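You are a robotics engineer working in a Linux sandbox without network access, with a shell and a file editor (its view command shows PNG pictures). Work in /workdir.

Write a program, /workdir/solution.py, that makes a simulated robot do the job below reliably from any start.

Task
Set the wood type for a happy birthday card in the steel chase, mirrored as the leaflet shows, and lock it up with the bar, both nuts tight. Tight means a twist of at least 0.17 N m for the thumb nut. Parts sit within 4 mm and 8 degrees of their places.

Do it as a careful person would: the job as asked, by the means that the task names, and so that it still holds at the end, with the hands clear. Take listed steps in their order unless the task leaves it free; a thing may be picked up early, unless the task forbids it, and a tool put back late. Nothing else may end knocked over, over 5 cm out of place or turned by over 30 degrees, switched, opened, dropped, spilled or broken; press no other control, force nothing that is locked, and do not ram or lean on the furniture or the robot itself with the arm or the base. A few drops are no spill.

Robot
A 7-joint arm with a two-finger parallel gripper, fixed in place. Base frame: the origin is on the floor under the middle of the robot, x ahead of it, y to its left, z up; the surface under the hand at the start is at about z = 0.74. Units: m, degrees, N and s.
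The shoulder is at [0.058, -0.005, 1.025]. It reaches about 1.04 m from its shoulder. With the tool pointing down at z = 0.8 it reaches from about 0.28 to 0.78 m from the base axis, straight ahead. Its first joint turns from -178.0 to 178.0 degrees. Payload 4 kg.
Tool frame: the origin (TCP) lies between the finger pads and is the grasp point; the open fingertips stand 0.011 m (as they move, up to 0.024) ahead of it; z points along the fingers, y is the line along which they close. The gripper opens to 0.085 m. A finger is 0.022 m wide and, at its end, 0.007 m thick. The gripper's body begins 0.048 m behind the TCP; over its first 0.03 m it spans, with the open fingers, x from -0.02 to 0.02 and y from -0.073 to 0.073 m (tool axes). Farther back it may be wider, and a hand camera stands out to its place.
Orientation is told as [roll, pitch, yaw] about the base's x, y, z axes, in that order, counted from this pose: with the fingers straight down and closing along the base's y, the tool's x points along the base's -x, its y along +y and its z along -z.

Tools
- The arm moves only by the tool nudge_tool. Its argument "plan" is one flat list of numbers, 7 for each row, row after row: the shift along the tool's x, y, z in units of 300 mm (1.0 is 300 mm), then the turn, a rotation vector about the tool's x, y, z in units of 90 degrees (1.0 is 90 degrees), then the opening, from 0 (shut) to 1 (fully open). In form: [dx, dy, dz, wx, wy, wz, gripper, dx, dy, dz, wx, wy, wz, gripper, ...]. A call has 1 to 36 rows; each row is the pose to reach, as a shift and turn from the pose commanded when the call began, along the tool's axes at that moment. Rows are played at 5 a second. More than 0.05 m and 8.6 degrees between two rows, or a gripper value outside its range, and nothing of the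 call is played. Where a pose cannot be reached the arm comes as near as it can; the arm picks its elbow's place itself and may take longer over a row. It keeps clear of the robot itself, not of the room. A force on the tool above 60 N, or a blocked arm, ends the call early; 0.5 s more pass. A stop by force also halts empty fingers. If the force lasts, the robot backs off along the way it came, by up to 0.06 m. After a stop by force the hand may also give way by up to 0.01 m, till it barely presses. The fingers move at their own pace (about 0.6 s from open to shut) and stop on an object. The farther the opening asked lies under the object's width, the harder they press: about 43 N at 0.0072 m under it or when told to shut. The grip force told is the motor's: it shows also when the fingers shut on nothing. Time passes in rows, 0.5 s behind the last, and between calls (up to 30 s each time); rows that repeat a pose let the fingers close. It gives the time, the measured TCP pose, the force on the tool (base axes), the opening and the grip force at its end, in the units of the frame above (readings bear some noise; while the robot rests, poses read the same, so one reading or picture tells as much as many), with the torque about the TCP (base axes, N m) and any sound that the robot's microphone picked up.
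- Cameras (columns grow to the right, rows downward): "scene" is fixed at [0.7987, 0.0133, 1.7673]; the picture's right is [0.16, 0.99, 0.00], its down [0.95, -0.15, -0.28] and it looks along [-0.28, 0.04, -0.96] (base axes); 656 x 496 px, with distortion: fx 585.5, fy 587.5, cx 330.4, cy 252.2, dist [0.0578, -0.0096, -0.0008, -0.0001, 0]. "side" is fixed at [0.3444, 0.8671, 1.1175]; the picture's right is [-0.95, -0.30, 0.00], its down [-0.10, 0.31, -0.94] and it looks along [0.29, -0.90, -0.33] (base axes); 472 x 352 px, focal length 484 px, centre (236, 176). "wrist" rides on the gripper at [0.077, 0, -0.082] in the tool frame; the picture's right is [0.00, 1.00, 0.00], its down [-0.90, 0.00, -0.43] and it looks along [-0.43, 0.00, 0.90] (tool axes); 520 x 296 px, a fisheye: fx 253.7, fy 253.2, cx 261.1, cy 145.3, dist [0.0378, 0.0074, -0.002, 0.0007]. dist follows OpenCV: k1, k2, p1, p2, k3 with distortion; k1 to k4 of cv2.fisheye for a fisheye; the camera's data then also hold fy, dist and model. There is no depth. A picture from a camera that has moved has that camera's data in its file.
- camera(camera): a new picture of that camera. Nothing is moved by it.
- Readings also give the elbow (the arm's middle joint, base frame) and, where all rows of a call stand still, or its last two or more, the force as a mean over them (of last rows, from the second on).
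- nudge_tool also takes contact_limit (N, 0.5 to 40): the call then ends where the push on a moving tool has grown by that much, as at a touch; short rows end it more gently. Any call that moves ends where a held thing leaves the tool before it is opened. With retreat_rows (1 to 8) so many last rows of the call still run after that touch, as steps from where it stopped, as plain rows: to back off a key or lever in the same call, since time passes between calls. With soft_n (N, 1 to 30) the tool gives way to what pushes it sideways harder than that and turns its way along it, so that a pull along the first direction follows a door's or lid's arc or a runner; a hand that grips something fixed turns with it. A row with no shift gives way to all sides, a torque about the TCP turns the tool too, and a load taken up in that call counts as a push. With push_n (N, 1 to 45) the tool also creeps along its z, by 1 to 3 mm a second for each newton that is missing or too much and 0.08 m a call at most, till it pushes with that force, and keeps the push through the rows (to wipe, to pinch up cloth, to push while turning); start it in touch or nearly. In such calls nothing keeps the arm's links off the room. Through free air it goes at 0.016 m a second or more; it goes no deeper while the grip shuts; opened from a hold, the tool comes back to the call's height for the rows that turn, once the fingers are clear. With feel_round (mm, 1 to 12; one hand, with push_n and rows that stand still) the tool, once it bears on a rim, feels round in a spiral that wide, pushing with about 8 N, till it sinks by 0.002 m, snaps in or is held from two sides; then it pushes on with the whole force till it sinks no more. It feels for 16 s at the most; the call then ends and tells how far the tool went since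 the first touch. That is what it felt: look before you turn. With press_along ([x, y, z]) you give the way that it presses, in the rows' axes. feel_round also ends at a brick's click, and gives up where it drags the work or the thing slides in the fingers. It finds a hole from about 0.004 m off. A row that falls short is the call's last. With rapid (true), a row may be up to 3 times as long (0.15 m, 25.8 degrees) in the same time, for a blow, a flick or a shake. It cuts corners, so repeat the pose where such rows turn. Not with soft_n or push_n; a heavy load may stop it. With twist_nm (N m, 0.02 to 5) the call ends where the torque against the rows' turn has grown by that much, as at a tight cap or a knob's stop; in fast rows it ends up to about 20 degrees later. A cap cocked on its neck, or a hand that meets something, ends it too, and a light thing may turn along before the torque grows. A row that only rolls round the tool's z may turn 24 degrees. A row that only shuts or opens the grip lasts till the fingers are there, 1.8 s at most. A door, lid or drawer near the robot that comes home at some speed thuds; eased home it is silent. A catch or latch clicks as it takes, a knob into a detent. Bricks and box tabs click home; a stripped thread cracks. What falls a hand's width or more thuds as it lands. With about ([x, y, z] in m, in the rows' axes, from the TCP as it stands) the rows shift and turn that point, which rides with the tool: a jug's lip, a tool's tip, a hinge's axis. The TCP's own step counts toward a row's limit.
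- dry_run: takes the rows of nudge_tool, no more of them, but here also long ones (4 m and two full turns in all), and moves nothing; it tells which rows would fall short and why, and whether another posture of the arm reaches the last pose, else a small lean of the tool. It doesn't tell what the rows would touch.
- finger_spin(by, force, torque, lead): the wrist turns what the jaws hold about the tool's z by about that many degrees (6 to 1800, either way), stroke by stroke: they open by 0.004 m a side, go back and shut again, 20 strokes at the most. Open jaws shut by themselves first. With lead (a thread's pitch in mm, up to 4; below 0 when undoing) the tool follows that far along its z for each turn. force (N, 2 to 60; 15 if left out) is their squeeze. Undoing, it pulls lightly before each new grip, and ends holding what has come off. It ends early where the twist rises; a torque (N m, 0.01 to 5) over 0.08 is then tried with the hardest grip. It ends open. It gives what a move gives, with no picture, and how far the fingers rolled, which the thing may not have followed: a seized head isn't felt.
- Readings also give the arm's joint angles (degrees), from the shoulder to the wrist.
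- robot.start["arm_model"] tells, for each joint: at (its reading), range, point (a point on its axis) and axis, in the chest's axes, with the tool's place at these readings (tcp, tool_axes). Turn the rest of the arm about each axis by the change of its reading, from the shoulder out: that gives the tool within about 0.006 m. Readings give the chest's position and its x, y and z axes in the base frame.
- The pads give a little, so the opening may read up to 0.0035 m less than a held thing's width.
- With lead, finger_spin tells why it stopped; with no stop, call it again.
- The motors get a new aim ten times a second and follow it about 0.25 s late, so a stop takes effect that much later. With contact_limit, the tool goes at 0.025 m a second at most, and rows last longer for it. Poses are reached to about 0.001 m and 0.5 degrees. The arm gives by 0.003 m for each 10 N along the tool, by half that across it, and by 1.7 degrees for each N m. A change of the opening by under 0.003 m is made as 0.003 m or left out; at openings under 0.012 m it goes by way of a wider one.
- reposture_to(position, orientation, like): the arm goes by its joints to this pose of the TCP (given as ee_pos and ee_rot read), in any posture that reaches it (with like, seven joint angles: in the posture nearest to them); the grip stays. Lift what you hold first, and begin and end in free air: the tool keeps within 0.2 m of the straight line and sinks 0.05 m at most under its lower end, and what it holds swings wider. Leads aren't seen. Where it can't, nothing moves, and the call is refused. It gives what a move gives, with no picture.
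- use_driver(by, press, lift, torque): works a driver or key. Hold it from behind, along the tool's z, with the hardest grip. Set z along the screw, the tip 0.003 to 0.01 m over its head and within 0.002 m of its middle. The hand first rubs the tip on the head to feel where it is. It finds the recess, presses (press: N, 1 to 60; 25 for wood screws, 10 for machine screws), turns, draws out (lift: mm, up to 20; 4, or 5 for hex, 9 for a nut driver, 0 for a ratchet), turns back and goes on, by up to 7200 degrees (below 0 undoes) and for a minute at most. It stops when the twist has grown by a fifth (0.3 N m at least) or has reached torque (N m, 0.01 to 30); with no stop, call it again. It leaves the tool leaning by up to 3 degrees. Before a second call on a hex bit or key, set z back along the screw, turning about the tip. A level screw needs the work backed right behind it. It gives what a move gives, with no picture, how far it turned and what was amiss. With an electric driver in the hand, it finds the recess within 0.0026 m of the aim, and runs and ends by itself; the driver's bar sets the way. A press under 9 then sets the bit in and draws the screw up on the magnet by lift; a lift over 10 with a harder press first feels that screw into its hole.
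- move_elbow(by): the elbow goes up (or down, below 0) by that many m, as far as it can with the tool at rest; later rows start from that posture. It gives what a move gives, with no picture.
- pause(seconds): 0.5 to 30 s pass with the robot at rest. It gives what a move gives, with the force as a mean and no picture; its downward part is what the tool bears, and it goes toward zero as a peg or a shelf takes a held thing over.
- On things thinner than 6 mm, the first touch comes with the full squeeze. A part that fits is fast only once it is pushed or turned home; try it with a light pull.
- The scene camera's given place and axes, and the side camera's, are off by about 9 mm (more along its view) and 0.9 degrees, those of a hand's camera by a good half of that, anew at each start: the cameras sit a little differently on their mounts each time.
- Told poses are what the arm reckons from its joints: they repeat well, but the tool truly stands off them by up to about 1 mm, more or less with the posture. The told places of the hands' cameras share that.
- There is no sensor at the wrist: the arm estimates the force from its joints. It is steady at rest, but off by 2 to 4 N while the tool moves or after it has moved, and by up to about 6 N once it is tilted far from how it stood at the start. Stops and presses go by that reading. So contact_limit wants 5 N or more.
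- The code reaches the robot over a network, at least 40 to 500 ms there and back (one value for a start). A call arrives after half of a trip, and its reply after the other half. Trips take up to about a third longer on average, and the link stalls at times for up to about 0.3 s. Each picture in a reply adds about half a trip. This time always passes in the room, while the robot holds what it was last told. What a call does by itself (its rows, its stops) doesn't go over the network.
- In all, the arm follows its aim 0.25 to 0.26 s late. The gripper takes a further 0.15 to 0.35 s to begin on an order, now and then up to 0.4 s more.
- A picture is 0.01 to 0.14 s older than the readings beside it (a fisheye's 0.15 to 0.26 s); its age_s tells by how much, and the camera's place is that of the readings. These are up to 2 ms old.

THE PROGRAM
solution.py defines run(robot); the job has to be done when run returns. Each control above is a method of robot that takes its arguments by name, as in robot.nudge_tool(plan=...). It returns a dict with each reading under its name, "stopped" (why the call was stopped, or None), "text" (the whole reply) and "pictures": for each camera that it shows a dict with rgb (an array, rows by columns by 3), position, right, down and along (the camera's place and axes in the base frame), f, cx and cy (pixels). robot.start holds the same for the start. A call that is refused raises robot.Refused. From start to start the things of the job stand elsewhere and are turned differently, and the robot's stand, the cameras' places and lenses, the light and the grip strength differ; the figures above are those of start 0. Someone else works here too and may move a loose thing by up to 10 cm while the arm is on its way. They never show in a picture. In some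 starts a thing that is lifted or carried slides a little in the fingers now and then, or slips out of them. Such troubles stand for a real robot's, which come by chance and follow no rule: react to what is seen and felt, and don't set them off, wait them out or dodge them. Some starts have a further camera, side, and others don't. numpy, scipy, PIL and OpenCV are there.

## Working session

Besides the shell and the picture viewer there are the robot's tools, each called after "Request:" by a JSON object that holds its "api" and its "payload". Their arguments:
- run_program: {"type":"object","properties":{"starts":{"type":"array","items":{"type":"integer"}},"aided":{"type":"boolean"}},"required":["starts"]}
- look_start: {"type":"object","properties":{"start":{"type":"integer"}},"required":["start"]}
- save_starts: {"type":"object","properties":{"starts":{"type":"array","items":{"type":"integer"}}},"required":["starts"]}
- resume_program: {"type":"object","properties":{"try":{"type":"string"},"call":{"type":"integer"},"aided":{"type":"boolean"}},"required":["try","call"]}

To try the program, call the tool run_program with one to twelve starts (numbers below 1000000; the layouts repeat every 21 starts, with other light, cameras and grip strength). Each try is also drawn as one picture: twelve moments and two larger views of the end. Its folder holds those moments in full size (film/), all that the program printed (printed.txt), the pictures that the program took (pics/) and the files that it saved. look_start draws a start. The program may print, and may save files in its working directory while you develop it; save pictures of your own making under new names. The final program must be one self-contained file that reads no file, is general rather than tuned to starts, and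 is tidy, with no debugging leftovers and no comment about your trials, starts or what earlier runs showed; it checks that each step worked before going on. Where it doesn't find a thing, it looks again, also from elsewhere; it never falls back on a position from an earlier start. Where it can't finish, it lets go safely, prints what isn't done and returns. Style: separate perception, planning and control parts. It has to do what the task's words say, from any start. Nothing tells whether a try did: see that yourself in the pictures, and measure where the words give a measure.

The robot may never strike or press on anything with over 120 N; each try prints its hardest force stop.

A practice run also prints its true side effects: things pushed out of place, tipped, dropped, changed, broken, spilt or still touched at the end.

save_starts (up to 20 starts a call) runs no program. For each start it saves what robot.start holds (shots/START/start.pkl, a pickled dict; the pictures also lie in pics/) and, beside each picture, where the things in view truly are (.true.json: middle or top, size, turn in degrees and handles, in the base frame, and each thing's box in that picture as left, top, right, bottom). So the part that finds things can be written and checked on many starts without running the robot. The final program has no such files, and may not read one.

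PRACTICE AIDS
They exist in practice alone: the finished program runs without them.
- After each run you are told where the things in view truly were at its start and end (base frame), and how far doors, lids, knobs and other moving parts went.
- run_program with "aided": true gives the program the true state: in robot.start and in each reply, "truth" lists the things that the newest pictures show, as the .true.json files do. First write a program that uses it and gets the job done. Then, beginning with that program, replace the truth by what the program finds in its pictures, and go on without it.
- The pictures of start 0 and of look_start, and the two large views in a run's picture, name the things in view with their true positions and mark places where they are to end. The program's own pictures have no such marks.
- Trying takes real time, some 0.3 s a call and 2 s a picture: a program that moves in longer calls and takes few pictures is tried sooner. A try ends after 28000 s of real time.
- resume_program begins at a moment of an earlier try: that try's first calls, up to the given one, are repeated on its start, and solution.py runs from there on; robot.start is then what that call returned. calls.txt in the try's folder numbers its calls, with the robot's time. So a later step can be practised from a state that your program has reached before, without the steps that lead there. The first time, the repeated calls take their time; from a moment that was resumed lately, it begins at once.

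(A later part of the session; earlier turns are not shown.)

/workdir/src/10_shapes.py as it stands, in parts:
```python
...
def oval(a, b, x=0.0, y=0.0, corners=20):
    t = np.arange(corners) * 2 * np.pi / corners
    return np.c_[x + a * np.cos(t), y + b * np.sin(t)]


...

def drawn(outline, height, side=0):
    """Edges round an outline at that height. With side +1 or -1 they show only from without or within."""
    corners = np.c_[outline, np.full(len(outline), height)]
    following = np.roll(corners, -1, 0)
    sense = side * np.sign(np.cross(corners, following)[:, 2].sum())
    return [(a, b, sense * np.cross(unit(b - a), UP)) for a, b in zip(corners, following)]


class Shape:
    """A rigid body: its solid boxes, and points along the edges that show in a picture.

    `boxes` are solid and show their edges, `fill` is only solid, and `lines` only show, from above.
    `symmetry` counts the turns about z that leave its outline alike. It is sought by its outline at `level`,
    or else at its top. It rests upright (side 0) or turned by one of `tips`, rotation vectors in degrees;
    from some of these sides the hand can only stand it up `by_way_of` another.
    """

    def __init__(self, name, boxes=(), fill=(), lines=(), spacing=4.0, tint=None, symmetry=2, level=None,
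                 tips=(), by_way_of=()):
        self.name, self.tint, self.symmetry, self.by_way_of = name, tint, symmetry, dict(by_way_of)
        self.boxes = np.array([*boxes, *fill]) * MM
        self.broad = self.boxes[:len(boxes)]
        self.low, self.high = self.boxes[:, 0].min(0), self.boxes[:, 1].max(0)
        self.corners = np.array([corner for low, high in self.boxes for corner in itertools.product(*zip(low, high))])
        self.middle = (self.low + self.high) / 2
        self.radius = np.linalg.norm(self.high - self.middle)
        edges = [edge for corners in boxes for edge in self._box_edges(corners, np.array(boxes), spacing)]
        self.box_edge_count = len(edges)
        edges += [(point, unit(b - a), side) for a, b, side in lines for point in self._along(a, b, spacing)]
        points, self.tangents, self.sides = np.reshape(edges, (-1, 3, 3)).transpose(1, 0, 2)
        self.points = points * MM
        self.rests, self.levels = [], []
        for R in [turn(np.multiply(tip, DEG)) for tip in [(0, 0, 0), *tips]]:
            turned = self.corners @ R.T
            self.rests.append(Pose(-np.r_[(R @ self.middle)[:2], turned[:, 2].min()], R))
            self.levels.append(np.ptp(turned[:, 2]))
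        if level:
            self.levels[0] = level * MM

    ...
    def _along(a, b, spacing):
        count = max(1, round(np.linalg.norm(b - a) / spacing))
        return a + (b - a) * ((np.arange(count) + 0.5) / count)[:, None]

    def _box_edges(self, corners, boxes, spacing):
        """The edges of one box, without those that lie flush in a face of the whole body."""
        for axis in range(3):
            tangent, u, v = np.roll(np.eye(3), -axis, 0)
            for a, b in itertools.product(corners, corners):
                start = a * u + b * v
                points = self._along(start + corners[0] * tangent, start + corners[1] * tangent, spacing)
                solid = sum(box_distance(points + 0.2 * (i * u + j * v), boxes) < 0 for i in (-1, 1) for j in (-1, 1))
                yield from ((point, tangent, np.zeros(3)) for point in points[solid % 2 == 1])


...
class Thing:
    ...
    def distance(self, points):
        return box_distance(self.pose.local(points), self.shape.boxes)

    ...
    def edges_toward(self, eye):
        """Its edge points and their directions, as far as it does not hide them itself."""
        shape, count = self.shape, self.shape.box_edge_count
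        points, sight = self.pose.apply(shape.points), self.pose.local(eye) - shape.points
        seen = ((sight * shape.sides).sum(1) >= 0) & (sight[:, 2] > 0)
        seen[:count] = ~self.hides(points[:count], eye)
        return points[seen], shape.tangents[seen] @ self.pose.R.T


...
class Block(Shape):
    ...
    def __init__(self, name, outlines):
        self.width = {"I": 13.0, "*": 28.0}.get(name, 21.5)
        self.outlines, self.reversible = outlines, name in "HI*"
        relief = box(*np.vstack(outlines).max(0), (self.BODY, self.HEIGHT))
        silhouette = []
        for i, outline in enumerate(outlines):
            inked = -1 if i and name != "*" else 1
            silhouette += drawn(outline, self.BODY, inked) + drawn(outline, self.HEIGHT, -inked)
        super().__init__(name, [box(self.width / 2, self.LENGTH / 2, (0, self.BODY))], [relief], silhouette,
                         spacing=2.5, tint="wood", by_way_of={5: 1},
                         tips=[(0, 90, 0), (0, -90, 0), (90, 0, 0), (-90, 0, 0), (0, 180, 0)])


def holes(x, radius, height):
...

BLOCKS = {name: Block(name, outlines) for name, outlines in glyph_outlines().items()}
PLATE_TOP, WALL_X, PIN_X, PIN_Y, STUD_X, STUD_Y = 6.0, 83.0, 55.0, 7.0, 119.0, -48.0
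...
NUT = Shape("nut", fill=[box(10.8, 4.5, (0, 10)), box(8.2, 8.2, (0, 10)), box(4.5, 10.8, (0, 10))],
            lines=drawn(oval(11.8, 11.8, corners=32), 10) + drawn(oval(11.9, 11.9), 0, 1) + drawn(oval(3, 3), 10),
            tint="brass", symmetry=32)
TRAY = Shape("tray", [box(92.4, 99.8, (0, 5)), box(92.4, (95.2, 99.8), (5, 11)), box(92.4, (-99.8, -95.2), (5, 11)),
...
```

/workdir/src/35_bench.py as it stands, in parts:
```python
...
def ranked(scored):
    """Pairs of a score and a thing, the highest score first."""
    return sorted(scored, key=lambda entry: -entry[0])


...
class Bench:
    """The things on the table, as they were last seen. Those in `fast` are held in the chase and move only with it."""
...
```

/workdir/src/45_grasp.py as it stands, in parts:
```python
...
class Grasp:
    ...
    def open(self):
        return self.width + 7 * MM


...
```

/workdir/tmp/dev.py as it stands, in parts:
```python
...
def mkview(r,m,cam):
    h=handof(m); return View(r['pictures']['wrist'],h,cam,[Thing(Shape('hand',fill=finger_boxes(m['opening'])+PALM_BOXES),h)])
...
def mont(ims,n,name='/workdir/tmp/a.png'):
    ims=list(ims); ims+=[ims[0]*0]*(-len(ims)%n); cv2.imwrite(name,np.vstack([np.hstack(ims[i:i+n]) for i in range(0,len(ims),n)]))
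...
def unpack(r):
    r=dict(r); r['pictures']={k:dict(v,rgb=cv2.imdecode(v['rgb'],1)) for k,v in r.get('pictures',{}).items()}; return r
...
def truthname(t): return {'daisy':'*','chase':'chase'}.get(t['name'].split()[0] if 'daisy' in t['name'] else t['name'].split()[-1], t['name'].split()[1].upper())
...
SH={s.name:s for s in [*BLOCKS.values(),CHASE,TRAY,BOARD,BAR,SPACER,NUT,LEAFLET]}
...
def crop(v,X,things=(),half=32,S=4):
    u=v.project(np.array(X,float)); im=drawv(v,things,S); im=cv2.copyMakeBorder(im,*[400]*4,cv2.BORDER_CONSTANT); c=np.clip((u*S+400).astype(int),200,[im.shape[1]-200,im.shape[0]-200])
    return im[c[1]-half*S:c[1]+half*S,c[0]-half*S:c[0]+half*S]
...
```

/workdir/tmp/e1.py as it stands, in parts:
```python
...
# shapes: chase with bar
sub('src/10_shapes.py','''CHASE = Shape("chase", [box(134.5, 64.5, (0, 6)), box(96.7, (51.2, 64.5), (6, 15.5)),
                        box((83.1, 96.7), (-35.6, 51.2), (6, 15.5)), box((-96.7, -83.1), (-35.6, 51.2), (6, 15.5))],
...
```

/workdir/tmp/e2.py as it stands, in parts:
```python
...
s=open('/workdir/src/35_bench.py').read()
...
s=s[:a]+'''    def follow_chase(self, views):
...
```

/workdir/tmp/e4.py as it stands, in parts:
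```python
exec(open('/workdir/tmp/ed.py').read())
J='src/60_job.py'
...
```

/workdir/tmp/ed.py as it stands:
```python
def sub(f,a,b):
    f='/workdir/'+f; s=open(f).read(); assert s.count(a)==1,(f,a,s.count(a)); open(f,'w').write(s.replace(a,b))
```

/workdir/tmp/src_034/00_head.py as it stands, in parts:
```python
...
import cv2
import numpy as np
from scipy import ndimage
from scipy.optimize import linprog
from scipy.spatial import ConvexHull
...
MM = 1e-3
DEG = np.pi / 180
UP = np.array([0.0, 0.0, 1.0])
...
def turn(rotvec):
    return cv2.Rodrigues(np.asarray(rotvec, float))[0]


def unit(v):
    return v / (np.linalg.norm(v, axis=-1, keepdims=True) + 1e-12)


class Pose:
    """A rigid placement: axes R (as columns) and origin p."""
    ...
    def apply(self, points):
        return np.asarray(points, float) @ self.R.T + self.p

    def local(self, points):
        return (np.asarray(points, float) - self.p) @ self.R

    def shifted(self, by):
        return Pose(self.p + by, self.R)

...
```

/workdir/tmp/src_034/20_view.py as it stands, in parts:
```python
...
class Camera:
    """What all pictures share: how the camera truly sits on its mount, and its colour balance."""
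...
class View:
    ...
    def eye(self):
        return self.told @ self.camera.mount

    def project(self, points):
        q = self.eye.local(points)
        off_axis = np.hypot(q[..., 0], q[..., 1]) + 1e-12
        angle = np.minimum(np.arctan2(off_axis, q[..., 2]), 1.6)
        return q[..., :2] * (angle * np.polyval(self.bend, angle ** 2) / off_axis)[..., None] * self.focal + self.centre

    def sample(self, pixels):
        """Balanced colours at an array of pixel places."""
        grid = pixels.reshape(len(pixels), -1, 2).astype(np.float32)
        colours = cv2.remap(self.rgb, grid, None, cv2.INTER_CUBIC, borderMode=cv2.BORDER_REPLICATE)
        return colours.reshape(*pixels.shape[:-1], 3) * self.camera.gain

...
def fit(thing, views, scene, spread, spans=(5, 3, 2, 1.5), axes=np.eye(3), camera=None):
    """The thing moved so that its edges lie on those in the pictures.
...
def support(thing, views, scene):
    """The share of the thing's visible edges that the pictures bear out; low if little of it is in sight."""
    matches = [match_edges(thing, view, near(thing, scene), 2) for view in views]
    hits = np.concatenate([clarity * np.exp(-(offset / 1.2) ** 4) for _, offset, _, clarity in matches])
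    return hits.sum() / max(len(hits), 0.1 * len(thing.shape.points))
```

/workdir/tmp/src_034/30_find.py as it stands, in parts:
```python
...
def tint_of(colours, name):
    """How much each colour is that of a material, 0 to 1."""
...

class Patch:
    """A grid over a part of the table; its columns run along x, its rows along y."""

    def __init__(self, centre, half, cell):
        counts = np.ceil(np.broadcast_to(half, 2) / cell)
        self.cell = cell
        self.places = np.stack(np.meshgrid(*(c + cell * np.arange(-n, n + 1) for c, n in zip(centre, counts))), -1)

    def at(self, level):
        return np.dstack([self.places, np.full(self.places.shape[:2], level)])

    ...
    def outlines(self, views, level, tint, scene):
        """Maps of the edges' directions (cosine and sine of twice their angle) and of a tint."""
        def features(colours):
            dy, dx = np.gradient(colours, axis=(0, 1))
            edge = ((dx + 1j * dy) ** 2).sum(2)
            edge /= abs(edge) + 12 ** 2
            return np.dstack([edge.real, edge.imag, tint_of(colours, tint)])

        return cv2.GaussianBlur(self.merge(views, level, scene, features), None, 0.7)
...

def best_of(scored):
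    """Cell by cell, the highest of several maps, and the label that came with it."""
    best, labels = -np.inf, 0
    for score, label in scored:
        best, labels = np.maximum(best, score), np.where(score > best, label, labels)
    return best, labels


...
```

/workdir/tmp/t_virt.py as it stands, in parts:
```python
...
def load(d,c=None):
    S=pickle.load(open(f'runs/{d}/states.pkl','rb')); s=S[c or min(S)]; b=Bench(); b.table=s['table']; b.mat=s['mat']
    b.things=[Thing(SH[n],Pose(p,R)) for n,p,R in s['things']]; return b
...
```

```bash
cd /workdir; free -g | head -2; cat > tmp/lab.py <<'E'
exec(open('/workdir/tmp/dev.py').read())
import os
E=pickle.load(open('/workdir/tmp/exset.pkl','rb'))
os.makedirs('/workdir/tmp/ex',exist_ok=True); idx=[]
for i,e in enumerate(E):
    known=[Thing(SH[n],Pose(p,R)) for n,p,R in e['state']['things']]
    new=[t for t in e['truth'] if np.linalg.norm(np.array(t['centre'])[:2]-e['X'][:2])<0.028 and not any(isinstance(k.shape,Block) and np.linalg.norm(k.middle-t['centre'])<0.006 for k in known)]
    e['new']=new; pickle.dump(e,open(f'/workdir/tmp/ex/{i}.pkl','wb'))
    idx.append((i,e['d'],e['call'],e['name'],e['X'],e['res'],new))
pickle.dump(idx,open('/workdir/tmp/exidx.pkl','wb'))
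for i,d,c,n,X,res,new in idx:
    if new or res!='[]' or n in('nut','bar','spacer'): print(i,d[1:3]+d[-3:],c,n,(X*1e3).round().astype(int),res,[(truthname(t),(np.array(t['centre'])*1e3).astype(int).tolist(),t['tilt']) for t in new])
E
timeout 550 python -u tmp/lab.py; rm tmp/exset.pkl
```

```text
               total        used        free      shared  buff/cache   available
Mem:               3           0           1           0           2           3
0 27t28 228 H [616 -61 752] [('H', 0)] [('H', [616, -61, 752], 0)]
2 27t28 322 B [ 582 -242  757] [('B', 2)] [('B', [580, -245, 758], 78)]
5 27t31 330 A [558  47 756] [('A', 0)] []
6 27t31 463 H [449 316 749] [('H', 0)] [('H', [449, 314, 752], 0)]
7 28t37 142 P [491 -75 763] [('P', 4)] [('P', [489, -77, 763], 90)]
8 28t37 321 R [514 -83 757] [] [('R', [519, -95, 781], 0)]
12 28t37 382 R [ 498 -186  757] [('P', 3)] [('P', [495, -185, 757], 90)]
13 28t37 392 R [ 538 -188  751] [('R', 2)] [('R', [538, -189, 751], 90)]
15 28t37 720 B [398  27 752] [('B', 2)] [('B', [396, 26, 754], 100)]
16 28t38 173 A [566 -35 762] [('A', 1)] [('A', [566, -36, 763], 90)]
17 28t40 101 Y [464  71 763] [('Y', 4)] [('Y', [460, 72, 763], 90)]
18 28t40 231 Y [396 319 757] [('Y', 3)] [('Y', [395, 318, 757], 90)]
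19 28t73 101 Y [557  55 761] [('Y', 2)] [('Y', [557, 56, 762], 85)]
20 29t43 175 A [580 222 752] [('A', 5)] [('A', [580, 222, 753], 111)]
21 29t43 344 A [422 344 752] [('A', 5)] []
22 29t44 100 bar [387 139 751] [('bar', 0)] []
23 29t44 259 nut [ 646 -153  746] [('nut', 0)] []
24 29t44 270 L [ 659 -275  757] [('L', 0)] []
29 29t45 219 P [586 112 753] [('P', 1)] [('P', [586, 111, 754], 90)]
30 29t45 303 H [ 465 -285  750] [('H', 0)] []
31 29t45 313 H [585 114 754] [('P', 1)] []
32 29t45 393 P [585 114 754] [('P', 1)] []
33 29t46 117 * [ 444 -168  758] [('*', 5)] [('*', [443, -169, 758], 180)]
34 29t46 203 * [ 420 -346  752] [('*', 5)] []
45 29t46 523 * [535 -37 746] [('A', 0)] []
46 29t46 640 A [535 -38 752] [('A', 0)] []
47 29t48 150 * [577 162 750] [('Y', 5)] [('Y', [578, 160, 752], 180)]
49 29t48 171 Y [575 140 754] [] [('Y', [578, 160, 752], 180)]
64 29t48 492 * [568 121 762] [('*', 5)] [('*', [569, 121, 762], 18)]
65 29t48 577 Y [577 160 752] [('Y', 5)] []
66 29t49 246 D [580 258 752] [('D', 0)] [('D', [580, 258, 752], 0)]
67 30t43 298 H [534 253 751] [('H', 1)] [('H', [535, 251, 751], 90)]
71 30t43 439 T [605 314 757] [('T', 5)] [('T', [605, 314, 757], 180)]
72 30t43 544 T [420 345 752] [('T', 0)] []
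73 30t43 634 bar [473  81 756] [] []
74 30t43 666 bar [197 221 743] [] []
75 30t43 672 bar [476  97 779] [] []
76 30t43 688 bar [470  81 756] [] []
77 30t43 720 bar [472  85 756] [] []
78 30t43 776 bar [620 579 750] [] []
79 30t43 797 bar [640  99 767] [] []
80 30t43 807 bar [787  16 779] [] []
81 30t43 821 bar [788  40 779] [] []
82 30t43 835 bar [590 574 749] [] []
83 30t43 848 bar [740 742 750] [] []
84 30t43 1030 bar [624 579 750] [] []
85 30t43 1051 bar [479  81 764] [] []
86 30t43 1061 bar [630 100 750] [] []
87 30t43 1083 bar [638 130 763] [] []
88 30t43 1099 bar [791 155 779] [] []
89 30t43 1107 bar [790  79 779] [] []
90 30t43 1127 bar [789 129 779] [] []
91 30t43 1238 bar [592  90 770] [] []
92 30t43 1264 bar [475 159 756] [] []
93 30t43 1291 bar [780  96 767] [] []
94 30t43 1358 bar [632 120 750] [] []
95 30t43 1384 bar [631 283 756] [] []
96 30t43 1414 bar [789 158 779] [] []
97 30t44 149 Y [620 -16 758] [('Y', 4)] [('Y', [620, -17, 757], 90)]
98 30t44 287 Y [ 419 -271  752] [('Y', 0)] []
99 30t44 307 R [ 420 -270  749] [('Y', 0)] []
100 30t44 317 R [ 542 -207  754] [('R', 0)] []
101 30t44 385 L [ 659 -275  757] [('L', 0)] []
102 30t45 116 Y [633  87 757] [('Y', 2)] [('Y', [633, 87, 757], 90)]
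103 30t45 226 A [634  72 758] [('A', 0)] [('A', [634, 72, 758], 0)]
104 30t46 178 A [538 -44 751] [('A', 0)] [('A', [538, -45, 752], 0)]
105 30t46 250 * [527  68 754] [('*', 5)] [('*', [527, 67, 755], 161)]
106 30t46 442 I [685 138 751] [] [('I', [683, 136, 754], 109)]
107 30t48 150 Y [574 149 754] [('Y', 5)] [('Y', [575, 148, 753], 114)]
108 30t48 261 * [571 120 763] [('*', 5)] []
109 30t48 349 * [480 274 755] [('*', 5)] [('*', [480, 274, 754], 164)]
110 30t48 360 * [573 149 750] [('Y', 5)] []
111 30t48 435 Y [570 153 751] [('Y', 2)] []
112 30t48 627 nut [556 115 752] [('nut', 0)] []
113 34t43 175 A [581 233 752] [('A', 5)] [('A', [581, 233, 752], 180)]
119 34t43 384 D [528 242 751] [('D', 2)] [('D', [528, 242, 751], 90)]
130 34t44 168 nut [ 646 -152  745] [('nut', 0)] []
131 34t46 259 * [ 543 -137  758] [('*', 0)] [('*', [546, -142, 762], 27)]
132 34t46 340 A [527 -42 749] [('A', 0)] []
133 34t46 411 * [ 420 -269  752] [('*', 5)] [('*', [420, -270, 752], 180)]
135 34t46 628 I [570 -75 746] [('I', 2)] [('I', [572, -78, 746], 90)]
136 34t46 712 bar [ 680 -102  764] [('bar', 0)] []
137 34t46 744 bar [ 601 -116  766] [] []
138 34t46 774 bar [ 440 -145  756] [] []
139 34t46 838 bar [ 588 -130  769] [] []
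140 34t46 848 bar [516 -66 766] [] []
141 34t46 868 bar [ 586 -106  771] [] []
142 34t46 884 bar [ 586 -113  758] [] []
143 34t46 1044 bar [ 439 -142  756] [('bar', 0)] []
144 34t49 216 A [600 -54 753] [('A', 5)] [('A', [600, -56, 754], 120)]
145 34t49 269 A [450 315 751] [('A', 2)] []
146 34t49 333 D [577 213 755] [('D', 1)] [('D', [577, 212, 757], 90)]
147 34t49 433 R [579 -23 755] [('R', 1)] [('R', [579, -24, 757], 90)]
148 34t49 520 R [448 316 751] [('R', 0)] []
149 34t49 612 bar [736 102 764] [('bar', 0)] []
150 34t49 644 bar [637 108 764] [] []
151 34t52 115 spacer [454 269 748] [('spacer', 0)] []
152 34t52 305 spacer [431 304 749] [] []
153 34t52 316 spacer [427 307 748] [] []
154 34t52 326 spacer [623 522 742] [] []
155 34t52 337 spacer [834 -25 778] [] []
156 34t52 345 spacer [773  98 780] [] []
157 34t52 355 spacer [776  84 778] [] []
158 34t52 371 spacer [737 -12 859] [] []
159 34t52 381 spacer [835 -46 788] [] []
160 34t52 396 spacer [829 -45 795] [] []
161 34t52 428 spacer [692 498 738] [] []
162 34t52 436 spacer [775  18 770] [] []
163 34t52 458 spacer [ 631 -116  750] [] []
164 34t52 468 spacer [799 -58 760] [] []
165 34t52 476 spacer [814 107 750] [] []
166 34t52 484 spacer [815  20 750] [] []
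167 34t52 492 spacer [789 -24 772] [] []
168 34t52 500 spacer [754  25 783] [] []
169 34t52 611 P [ 621 -207  756] [('P', 2)] [('P', [619, -209, 756], 90)]
179 34t52 920 H [ 600 -101  752] [('H', 1)] [('H', [601, -102, 751], 90)]
182 34t52 1093 nut [420 139 766] [] []
183 34t55 100 Y [614 234 751] [('Y', 0)] [('Y', [614, 235, 752], 0)]
184 34t55 140 P [ 620 -236  756] [('P', 5)] [('P', [620, -237, 757], 180)]
185 34t55 224 P [493 123 756] [('P', 5)] [('P', [493, 123, 756], 158)]
186 34t55 385 H [528 -37 751] [('H', 1)] [('H', [528, -39, 751], 90)]
225 34t55 1082 I [709 329 756] [] [('I', [707, 343, 751], 90)]
236 34t55 1219 I [707 344 751] [('I', 1)] [('I', [707, 343, 751], 90)]
237 34t55 1241 D [545  80 758] [('D', 0)] []
238 34t55 1314 bar [601 119 761] [('bar', 0)] []
239 35t44 89 spacer [563  -4 761] [('spacer', 0)] []
240 35t44 142 Y [652  -1 757] [('Y', 5)] [('Y', [653, 0, 758], 180)]
241 35t44 296 Y [420 255 752] [('Y', 0)] [('Y', [421, 255, 752], 0)]
242 35t44 336 A [498 -60 764] [('A', 3)] [('A', [496, -62, 763], 90)]
243 35t44 360 A [ 482 -212  757] [('A', 2)] [('A', [483, -213, 756], 90)]
244 35t44 498 B [ 538 -225  757] [('B', 1)] [('B', [538, -225, 756], 90)]
245 35t44 570 bar [549  -9 780] [] []
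246 35t44 580 bar [594 -16 765] [] []
258 35t44 708 bar [593 -29 766] [] []
263 35t44 775 * [569  45 755] [] [('*', [567, 47, 758], 0), ('Y', [565, 22, 758], 0)]
266 35t44 805 H [573  44 768] [] [('*', [567, 47, 758], 0), ('Y', [565, 22, 758], 0)]
267 35t44 815 bar [488 -19 764] [] []
271 35t44 898 H [571  -9 757] [] [('P', [562, -21, 758], 0), ('P', [564, 1, 758], 0)]
272 35t44 908 H [574  26 757] [] [('*', [567, 47, 758], 0), ('P', [564, 1, 758], 0), ('Y', [565, 22, 758], 0)]
280 35t44 1005 bar [592 -31 761] [] []
281 35t44 1015 * [568 -86 773] [] [('H', [560, -64, 758], 0), ('*', [558, -89, 758], 0)]
282 35t44 1035 * [548 -50 765] [] [('H', [560, -64, 758], 0), ('A', [561, -42, 758], 0)]
283 35t44 1045 H [567 -48 757] [] [('H', [560, -64, 758], 0), ('A', [561, -42, 758], 0), ('P', [562, -21, 758], 0)]
284 35t44 1056 H [566 -86 769] [] [('H', [560, -64, 758], 0), ('*', [558, -89, 758], 0)]
289 35t44 1122 bar [533   8 778] [] []
316 35t44 1537 bar [549  -5 777] [] [('P', [562, -21, 758], 0), ('P', [564, 1, 758], 0)]
317 35t44 1594 * [573   9 761] [] [('P', [564, 1, 758], 0), ('Y', [565, 22, 758], 0)]
322 35t44 1772 bar [587 -21 766] [] [('P', [562, -21, 758], 0)]
323 35t44 1812 * [538 -32 784] [] [('A', [561, -42, 758], 0), ('P', [562, -21, 758], 0)]
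328 35t44 1898 bar [482 -17 755] [] []
332 35t44 1968 bar [487 -18 762] [] []
335 35t44 2044 H [570  -2 767] [] [('P', [562, -21, 758], 0), ('P', [564, 1, 758], 0), ('Y', [565, 22, 758], 0)]
346 35t45 73 spacer [645 -41 763] [('spacer', 0)] []
350 35t45 209 P [585 120 750] [('P', 1)] [('P', [585, 117, 751], 90)]
351 35t45 461 bar [542 -35 755] [] []
352 35t45 471 bar [763  47 761] [('bar', 0)] []
353 35t45 515 bar [672   9 757] [('bar', 0)] []
354 35t45 649 nut [480 135 745] [('nut', 0)] []
355 35t45 1111 nut [ 668 -125  745] [] []
356 35t45 1280 nut [ 667 -124  745] [] []
357 35t52 73 spacer [659  73 756] [('spacer', 1)] []
358 35t52 123 spacer [510 341 759] [('spacer', 1)] []
359 35t52 254 P [ 629 -205  762] [('P', 4)] [('P', [627, -206, 762], 90)]
360 35t52 359 P [434  92 757] [('P', 2)] [('P', [434, 92, 757], 90)]
361 35t52 513 T [601  60 749] [] [('T', [604, 57, 759], 40)]
394 35t52 921 T [608  53 752] [] [('T', [604, 57, 759], 40)]
440 35t52 1730 T [610  52 752] [] [('T', [604, 57, 759], 40)]
457 35t55 100 Y [630 255 750] [('Y', 2)] [('Y', [631, 255, 751], 90)]
477 35t55 432 P [562 342 760] [] [('P', [562, 342, 761], 156)]
484 35t55 600 P [631 255 750] [('Y', 2)] []
498 35t55 981 P [567 342 778] [] [('P', [562, 342, 761], 156)]
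516 35t55 1932 * [ 493 -109  751] [('*', 5)] [('*', [493, -109, 752], 180)]
519 35t55 2100 H [547  50 780] [('H', 0)] [('H', [546, 47, 779], 21)]
```

```bash
cd /workdir; cat > tmp/e5.py <<'E'
exec(open('/workdir/tmp/ed.py').read())
S='src/10_shapes.py'; F='src/30_find.py'
sub(S,'''def drawn(outline, height, side=0):
    """Edges round an outline at that height. With side +1 or -1 they show only from without or within."""
''','''def drawn(outline, height, side=0, face=1):
    """Edges round an outline at that height, which show from above, or with face -1 from below.
    With side +1 or -1 they show only from without or within."""
''')
sub(S,'''    return [(a, b, sense * np.cross(unit(b - a), UP)) for a, b in zip(corners, following)]''',
'''    return [(a, b, sense * np.cross(unit(b - a), UP), face * UP) for a, b in zip(corners, following)]''')
sub(S,"and `lines` only show, from above.","and `lines` only show.")
sub(S,'''        edges += [(point, unit(b - a), side) for a, b, side in lines for point in self._along(a, b, spacing)]
        points, self.tangents, self.sides = np.reshape(edges, (-1, 3, 3)).transpose(1, 0, 2)
''','''        edges += [(point, unit(b - a), *normals) for a, b, *normals in lines for point in self._along(a, b, spacing)]
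        points, self.tangents, self.sides, self.faces = np.reshape(edges, (-1, 4, 3)).transpose(1, 0, 2)
''')
sub(S,"yield from ((point, tangent, np.zeros(3)) for","yield from ((point, tangent, 0 * UP, 0 * UP) for")
sub(S,"& (sight[:, 2] > 0)","& ((sight * shape.faces).sum(1) > 0)")
sub(S,'''            lines=drawn(oval(11.8, 11.8, corners=32), 10) + drawn(oval(11.9, 11.9), 0, 1) + drawn(oval(3, 3), 10),
            tint="brass", symmetry=32)''','''            lines=nut_lines(10, 1) + nut_lines(0, -1), tint="brass", symmetry=32, tips=[(90, 0, 0)])''')
sub(S,'''BLOCKS = {name''','''def nut_lines(height, face):
    """What shows of a nut from one face: its rim, its hole, and the near half of the other face's rim."""
    return (drawn(oval(11.8, 11.8, corners=32), height, 0, face) + drawn(oval(3, 3), height, 0, face)
            + drawn(oval(11.9, 11.9), 10 - height, 1, face))


BLOCKS = {name''')
sub(S,'''                         tips=[(0, 90, 0), (0, -90, 0), (90, 0, 0), (-90, 0, 0), (0, 180, 0)])
''','''                         tips=[(0, 90, 0), (0, -90, 0), (90, 0, 0), (-90, 0, 0), (0, 180, 0)])
        self.body = Shape("body", self.broad / MM, spacing=5)
''')
sub(F,'''        def features(colours):
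            dy, dx = np.gradient(colours, axis=(0, 1))
            edge = ((dx + 1j * dy) ** 2).sum(2)
            edge /= abs(edge) + 12 ** 2
            return np.dstack([edge.real, edge.imag, tint_of(colours, tint)])
''','''        def features(colours):
            edges = edge_directions(colours)
            return np.dstack([edges.real, edges.imag, tint_of(colours, tint)])
''')
sub(F,'''class Patch:''','''def edge_directions(colours):
    """For each pixel a complex number: its angle is twice that of the edge's normal, its size 0 to 1."""
    dy, dx = np.gradient(colours, axis=(0, 1))
    edges = ((dx + 1j * dy) ** 2).sum(2)
    return edges / (abs(edges) + 12 ** 2)


class Patch:''')
sub(F,'''def best_of(scored):''','''ATTITUDES = [turn([0, 0, yaw * DEG]) @ turn([0, pitch * DEG, 0]) @ turn([roll * DEG, 0, 0])
             for yaw in range(0, 360, 15) for pitch in range(0, 91, 15)
             for roll in np.linspace(-90, 90, 2 * round(6 * np.cos(pitch * DEG)) or 1, endpoint=False)]


def scan_attitudes(shape, places, views, count):
    """The likeliest poses of a small box or disc that has its middle at one of the places, turned any way."""
    centre, scores = places.mean(0), np.zeros((len(ATTITUDES), len(places)), np.float32)
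    things = [Thing(shape, Pose(centre - R @ shape.middle, R)) for R in ATTITUDES]
    for view in views:
        sight = view.eye.p - centre
        across = unit(np.cross(view.eye.R[:, 1], sight))
        screen = Pose(centre, np.c_[across, np.cross(unit(sight), across), unit(sight)])
        edges = edge_directions(view.sample(view.project(screen.apply(Patch((0, 0), 0.0695, MM).at(0)))))
        windows = sliding_window_view(ndimage.gaussian_filter(edges, 1.8)[::2, ::2], (41, 41))
        q = screen.local(places)
        shifts = np.clip(np.round(q[:, 1::-1] / (1 - q[:, 2:] / np.linalg.norm(sight)) / (2 * MM)) + 20, 0, 40)
        for score, thing in zip(scores, things):
            points, tangents = thing.edges_toward(view.eye.p)
            columns, rows = np.round(screen.local(points)[:, :2] / (2 * MM)).astype(int).T + 15
            directions = -(tangents @ screen.R[:, :2] @ [1, -1j]) ** 2
            match = np.tensordot(directions / abs(directions).sum(), windows[rows, columns], 1).real
            score += match[tuple(shifts.astype(int).T)]
    return [Thing(shape, things[i].pose.shifted(places[scores[i].argmax()] - centre))
            for i in np.argsort(-scores.max(1))[:count]]


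def best_of(scored):''')
sub('src/00_head.py','import numpy as np\n','import numpy as np\nfrom numpy.lib.stride_tricks import sliding_window_view\n')
E
python tmp/e5.py; cat > tmp/exlib.py <<'E'
exec(open('/workdir/tmp/dev.py').read())
IDX=pickle.load(open('/workdir/tmp/exidx.pkl','rb'))
def case(i):
    e=pickle.load(open(f'/workdir/tmp/ex/{i}.pkl','rb')); s=e['state']
    cam=Camera(); cam.mount=Pose(*s['mount']); cam.gain=s['gain']; b=Bench(); b.table=s['table']; b.mat=s['mat']
    b.things=[Thing(SH[n],Pose(p,R)) for n,p,R in s['things']]
    V=[mkview(unpack(r),m,cam) for r,m in e['views']]
    return e,b,V
def tdesc(t): return '%s s%d sl%.0f tilt%.0f %s'%(t.shape.name,t.side,t.slant/DEG,np.arccos(t.pose.R[2,2])/DEG,(t.middle*1e3).round().astype(int))
E
cat > tmp/t8.py <<'E'
exec(open('/workdir/tmp/exlib.py').read())
ims=[]
for i in map(int,sys.argv[1:]):
    e,b,V=case(i); t0=time.time()
    sh=SH[truthname(e['new'][0]) if e['new'] else e['name']]; body=getattr(sh,'body',sh)
    places=np.vstack([Patch(e['X'][:2],0.018,2*MM).at(b.table+z*MM).reshape(-1,3) for z in range(5,48,2)])
    free=np.min([t.distance(places) for t in b.things],0)>4*MM
    G=scan_attitudes(body,places[free],V,30); t1=time.time()
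    R=ranked([(support(f,V,b.things),f) for f in (fit(g,V,b.things,(4,4,4,10,10,10)) for g in G)])
    print(i,'%.1fs %.1fs'%(t1-t0,time.time()-t1),['%.2f'%s for s,f in R[:30:4]],(R[0][1].middle*1e3).round(),(np.arccos(abs(R[0][1].pose.R[2]))/DEG).round(),[(truthname(t),t['centre'],t['tilt']) for t in e['new']])
    ims+=[crop(v,R[0][1].middle,[R[0][1]],36,3) for v in (V+V)[:5]]
mont(ims,5)
E
timeout 550 python -u tmp/t8.py 361 477 106 225 355 182 8
```

```text
361 2.1s 0.7s ['0.86', '0.85', '0.85', '0.85', '0.73', '0.72', '0.58', '0.41'] [603.  57. 759.] [90. 50. 40.] [('T', [0.604, 0.057, 0.759], 40)]
477 2.1s 0.5s ['0.70', '0.69', '0.69', '0.68', '0.68', '0.67', '0.63', '0.38'] [563. 342. 761.] [68. 85. 22.] [('P', [0.562, 0.342, 0.761], 156)]
106 1.9s 0.5s ['0.73', '0.73', '0.73', '0.72', '0.58', '0.57', '0.45', '0.36'] [685. 137. 754.] [18. 89. 72.] [('I', [0.683, 0.136, 0.754], 109)]
225 1.3s 0.5s ['0.66', '0.65', '0.65', '0.65', '0.64', '0.58', '0.50', '0.44'] [707. 344. 751.] [ 1. 89. 89.] [('I', [0.707, 0.343, 0.751], 90)]
355 2.3s 0.8s ['0.57', '0.56', '0.55', '0.54', '0.53', '0.53', '0.39', '0.32'] [ 669. -124.  753.] [15. 75. 89.] []
182 1.9s 0.7s ['0.84', '0.83', '0.83', '0.83', '0.83', '0.82', '0.82', '0.82'] [420. 138. 766.] [68. 53. 45.] []
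8 2.2s 0.8s ['0.79', '0.79', '0.78', '0.76', '0.71', '0.67', '0.66', '0.42'] [519. -95. 780.] [88. 89.  3.] [('R', [0.519, -0.095, 0.781], 0)]
```

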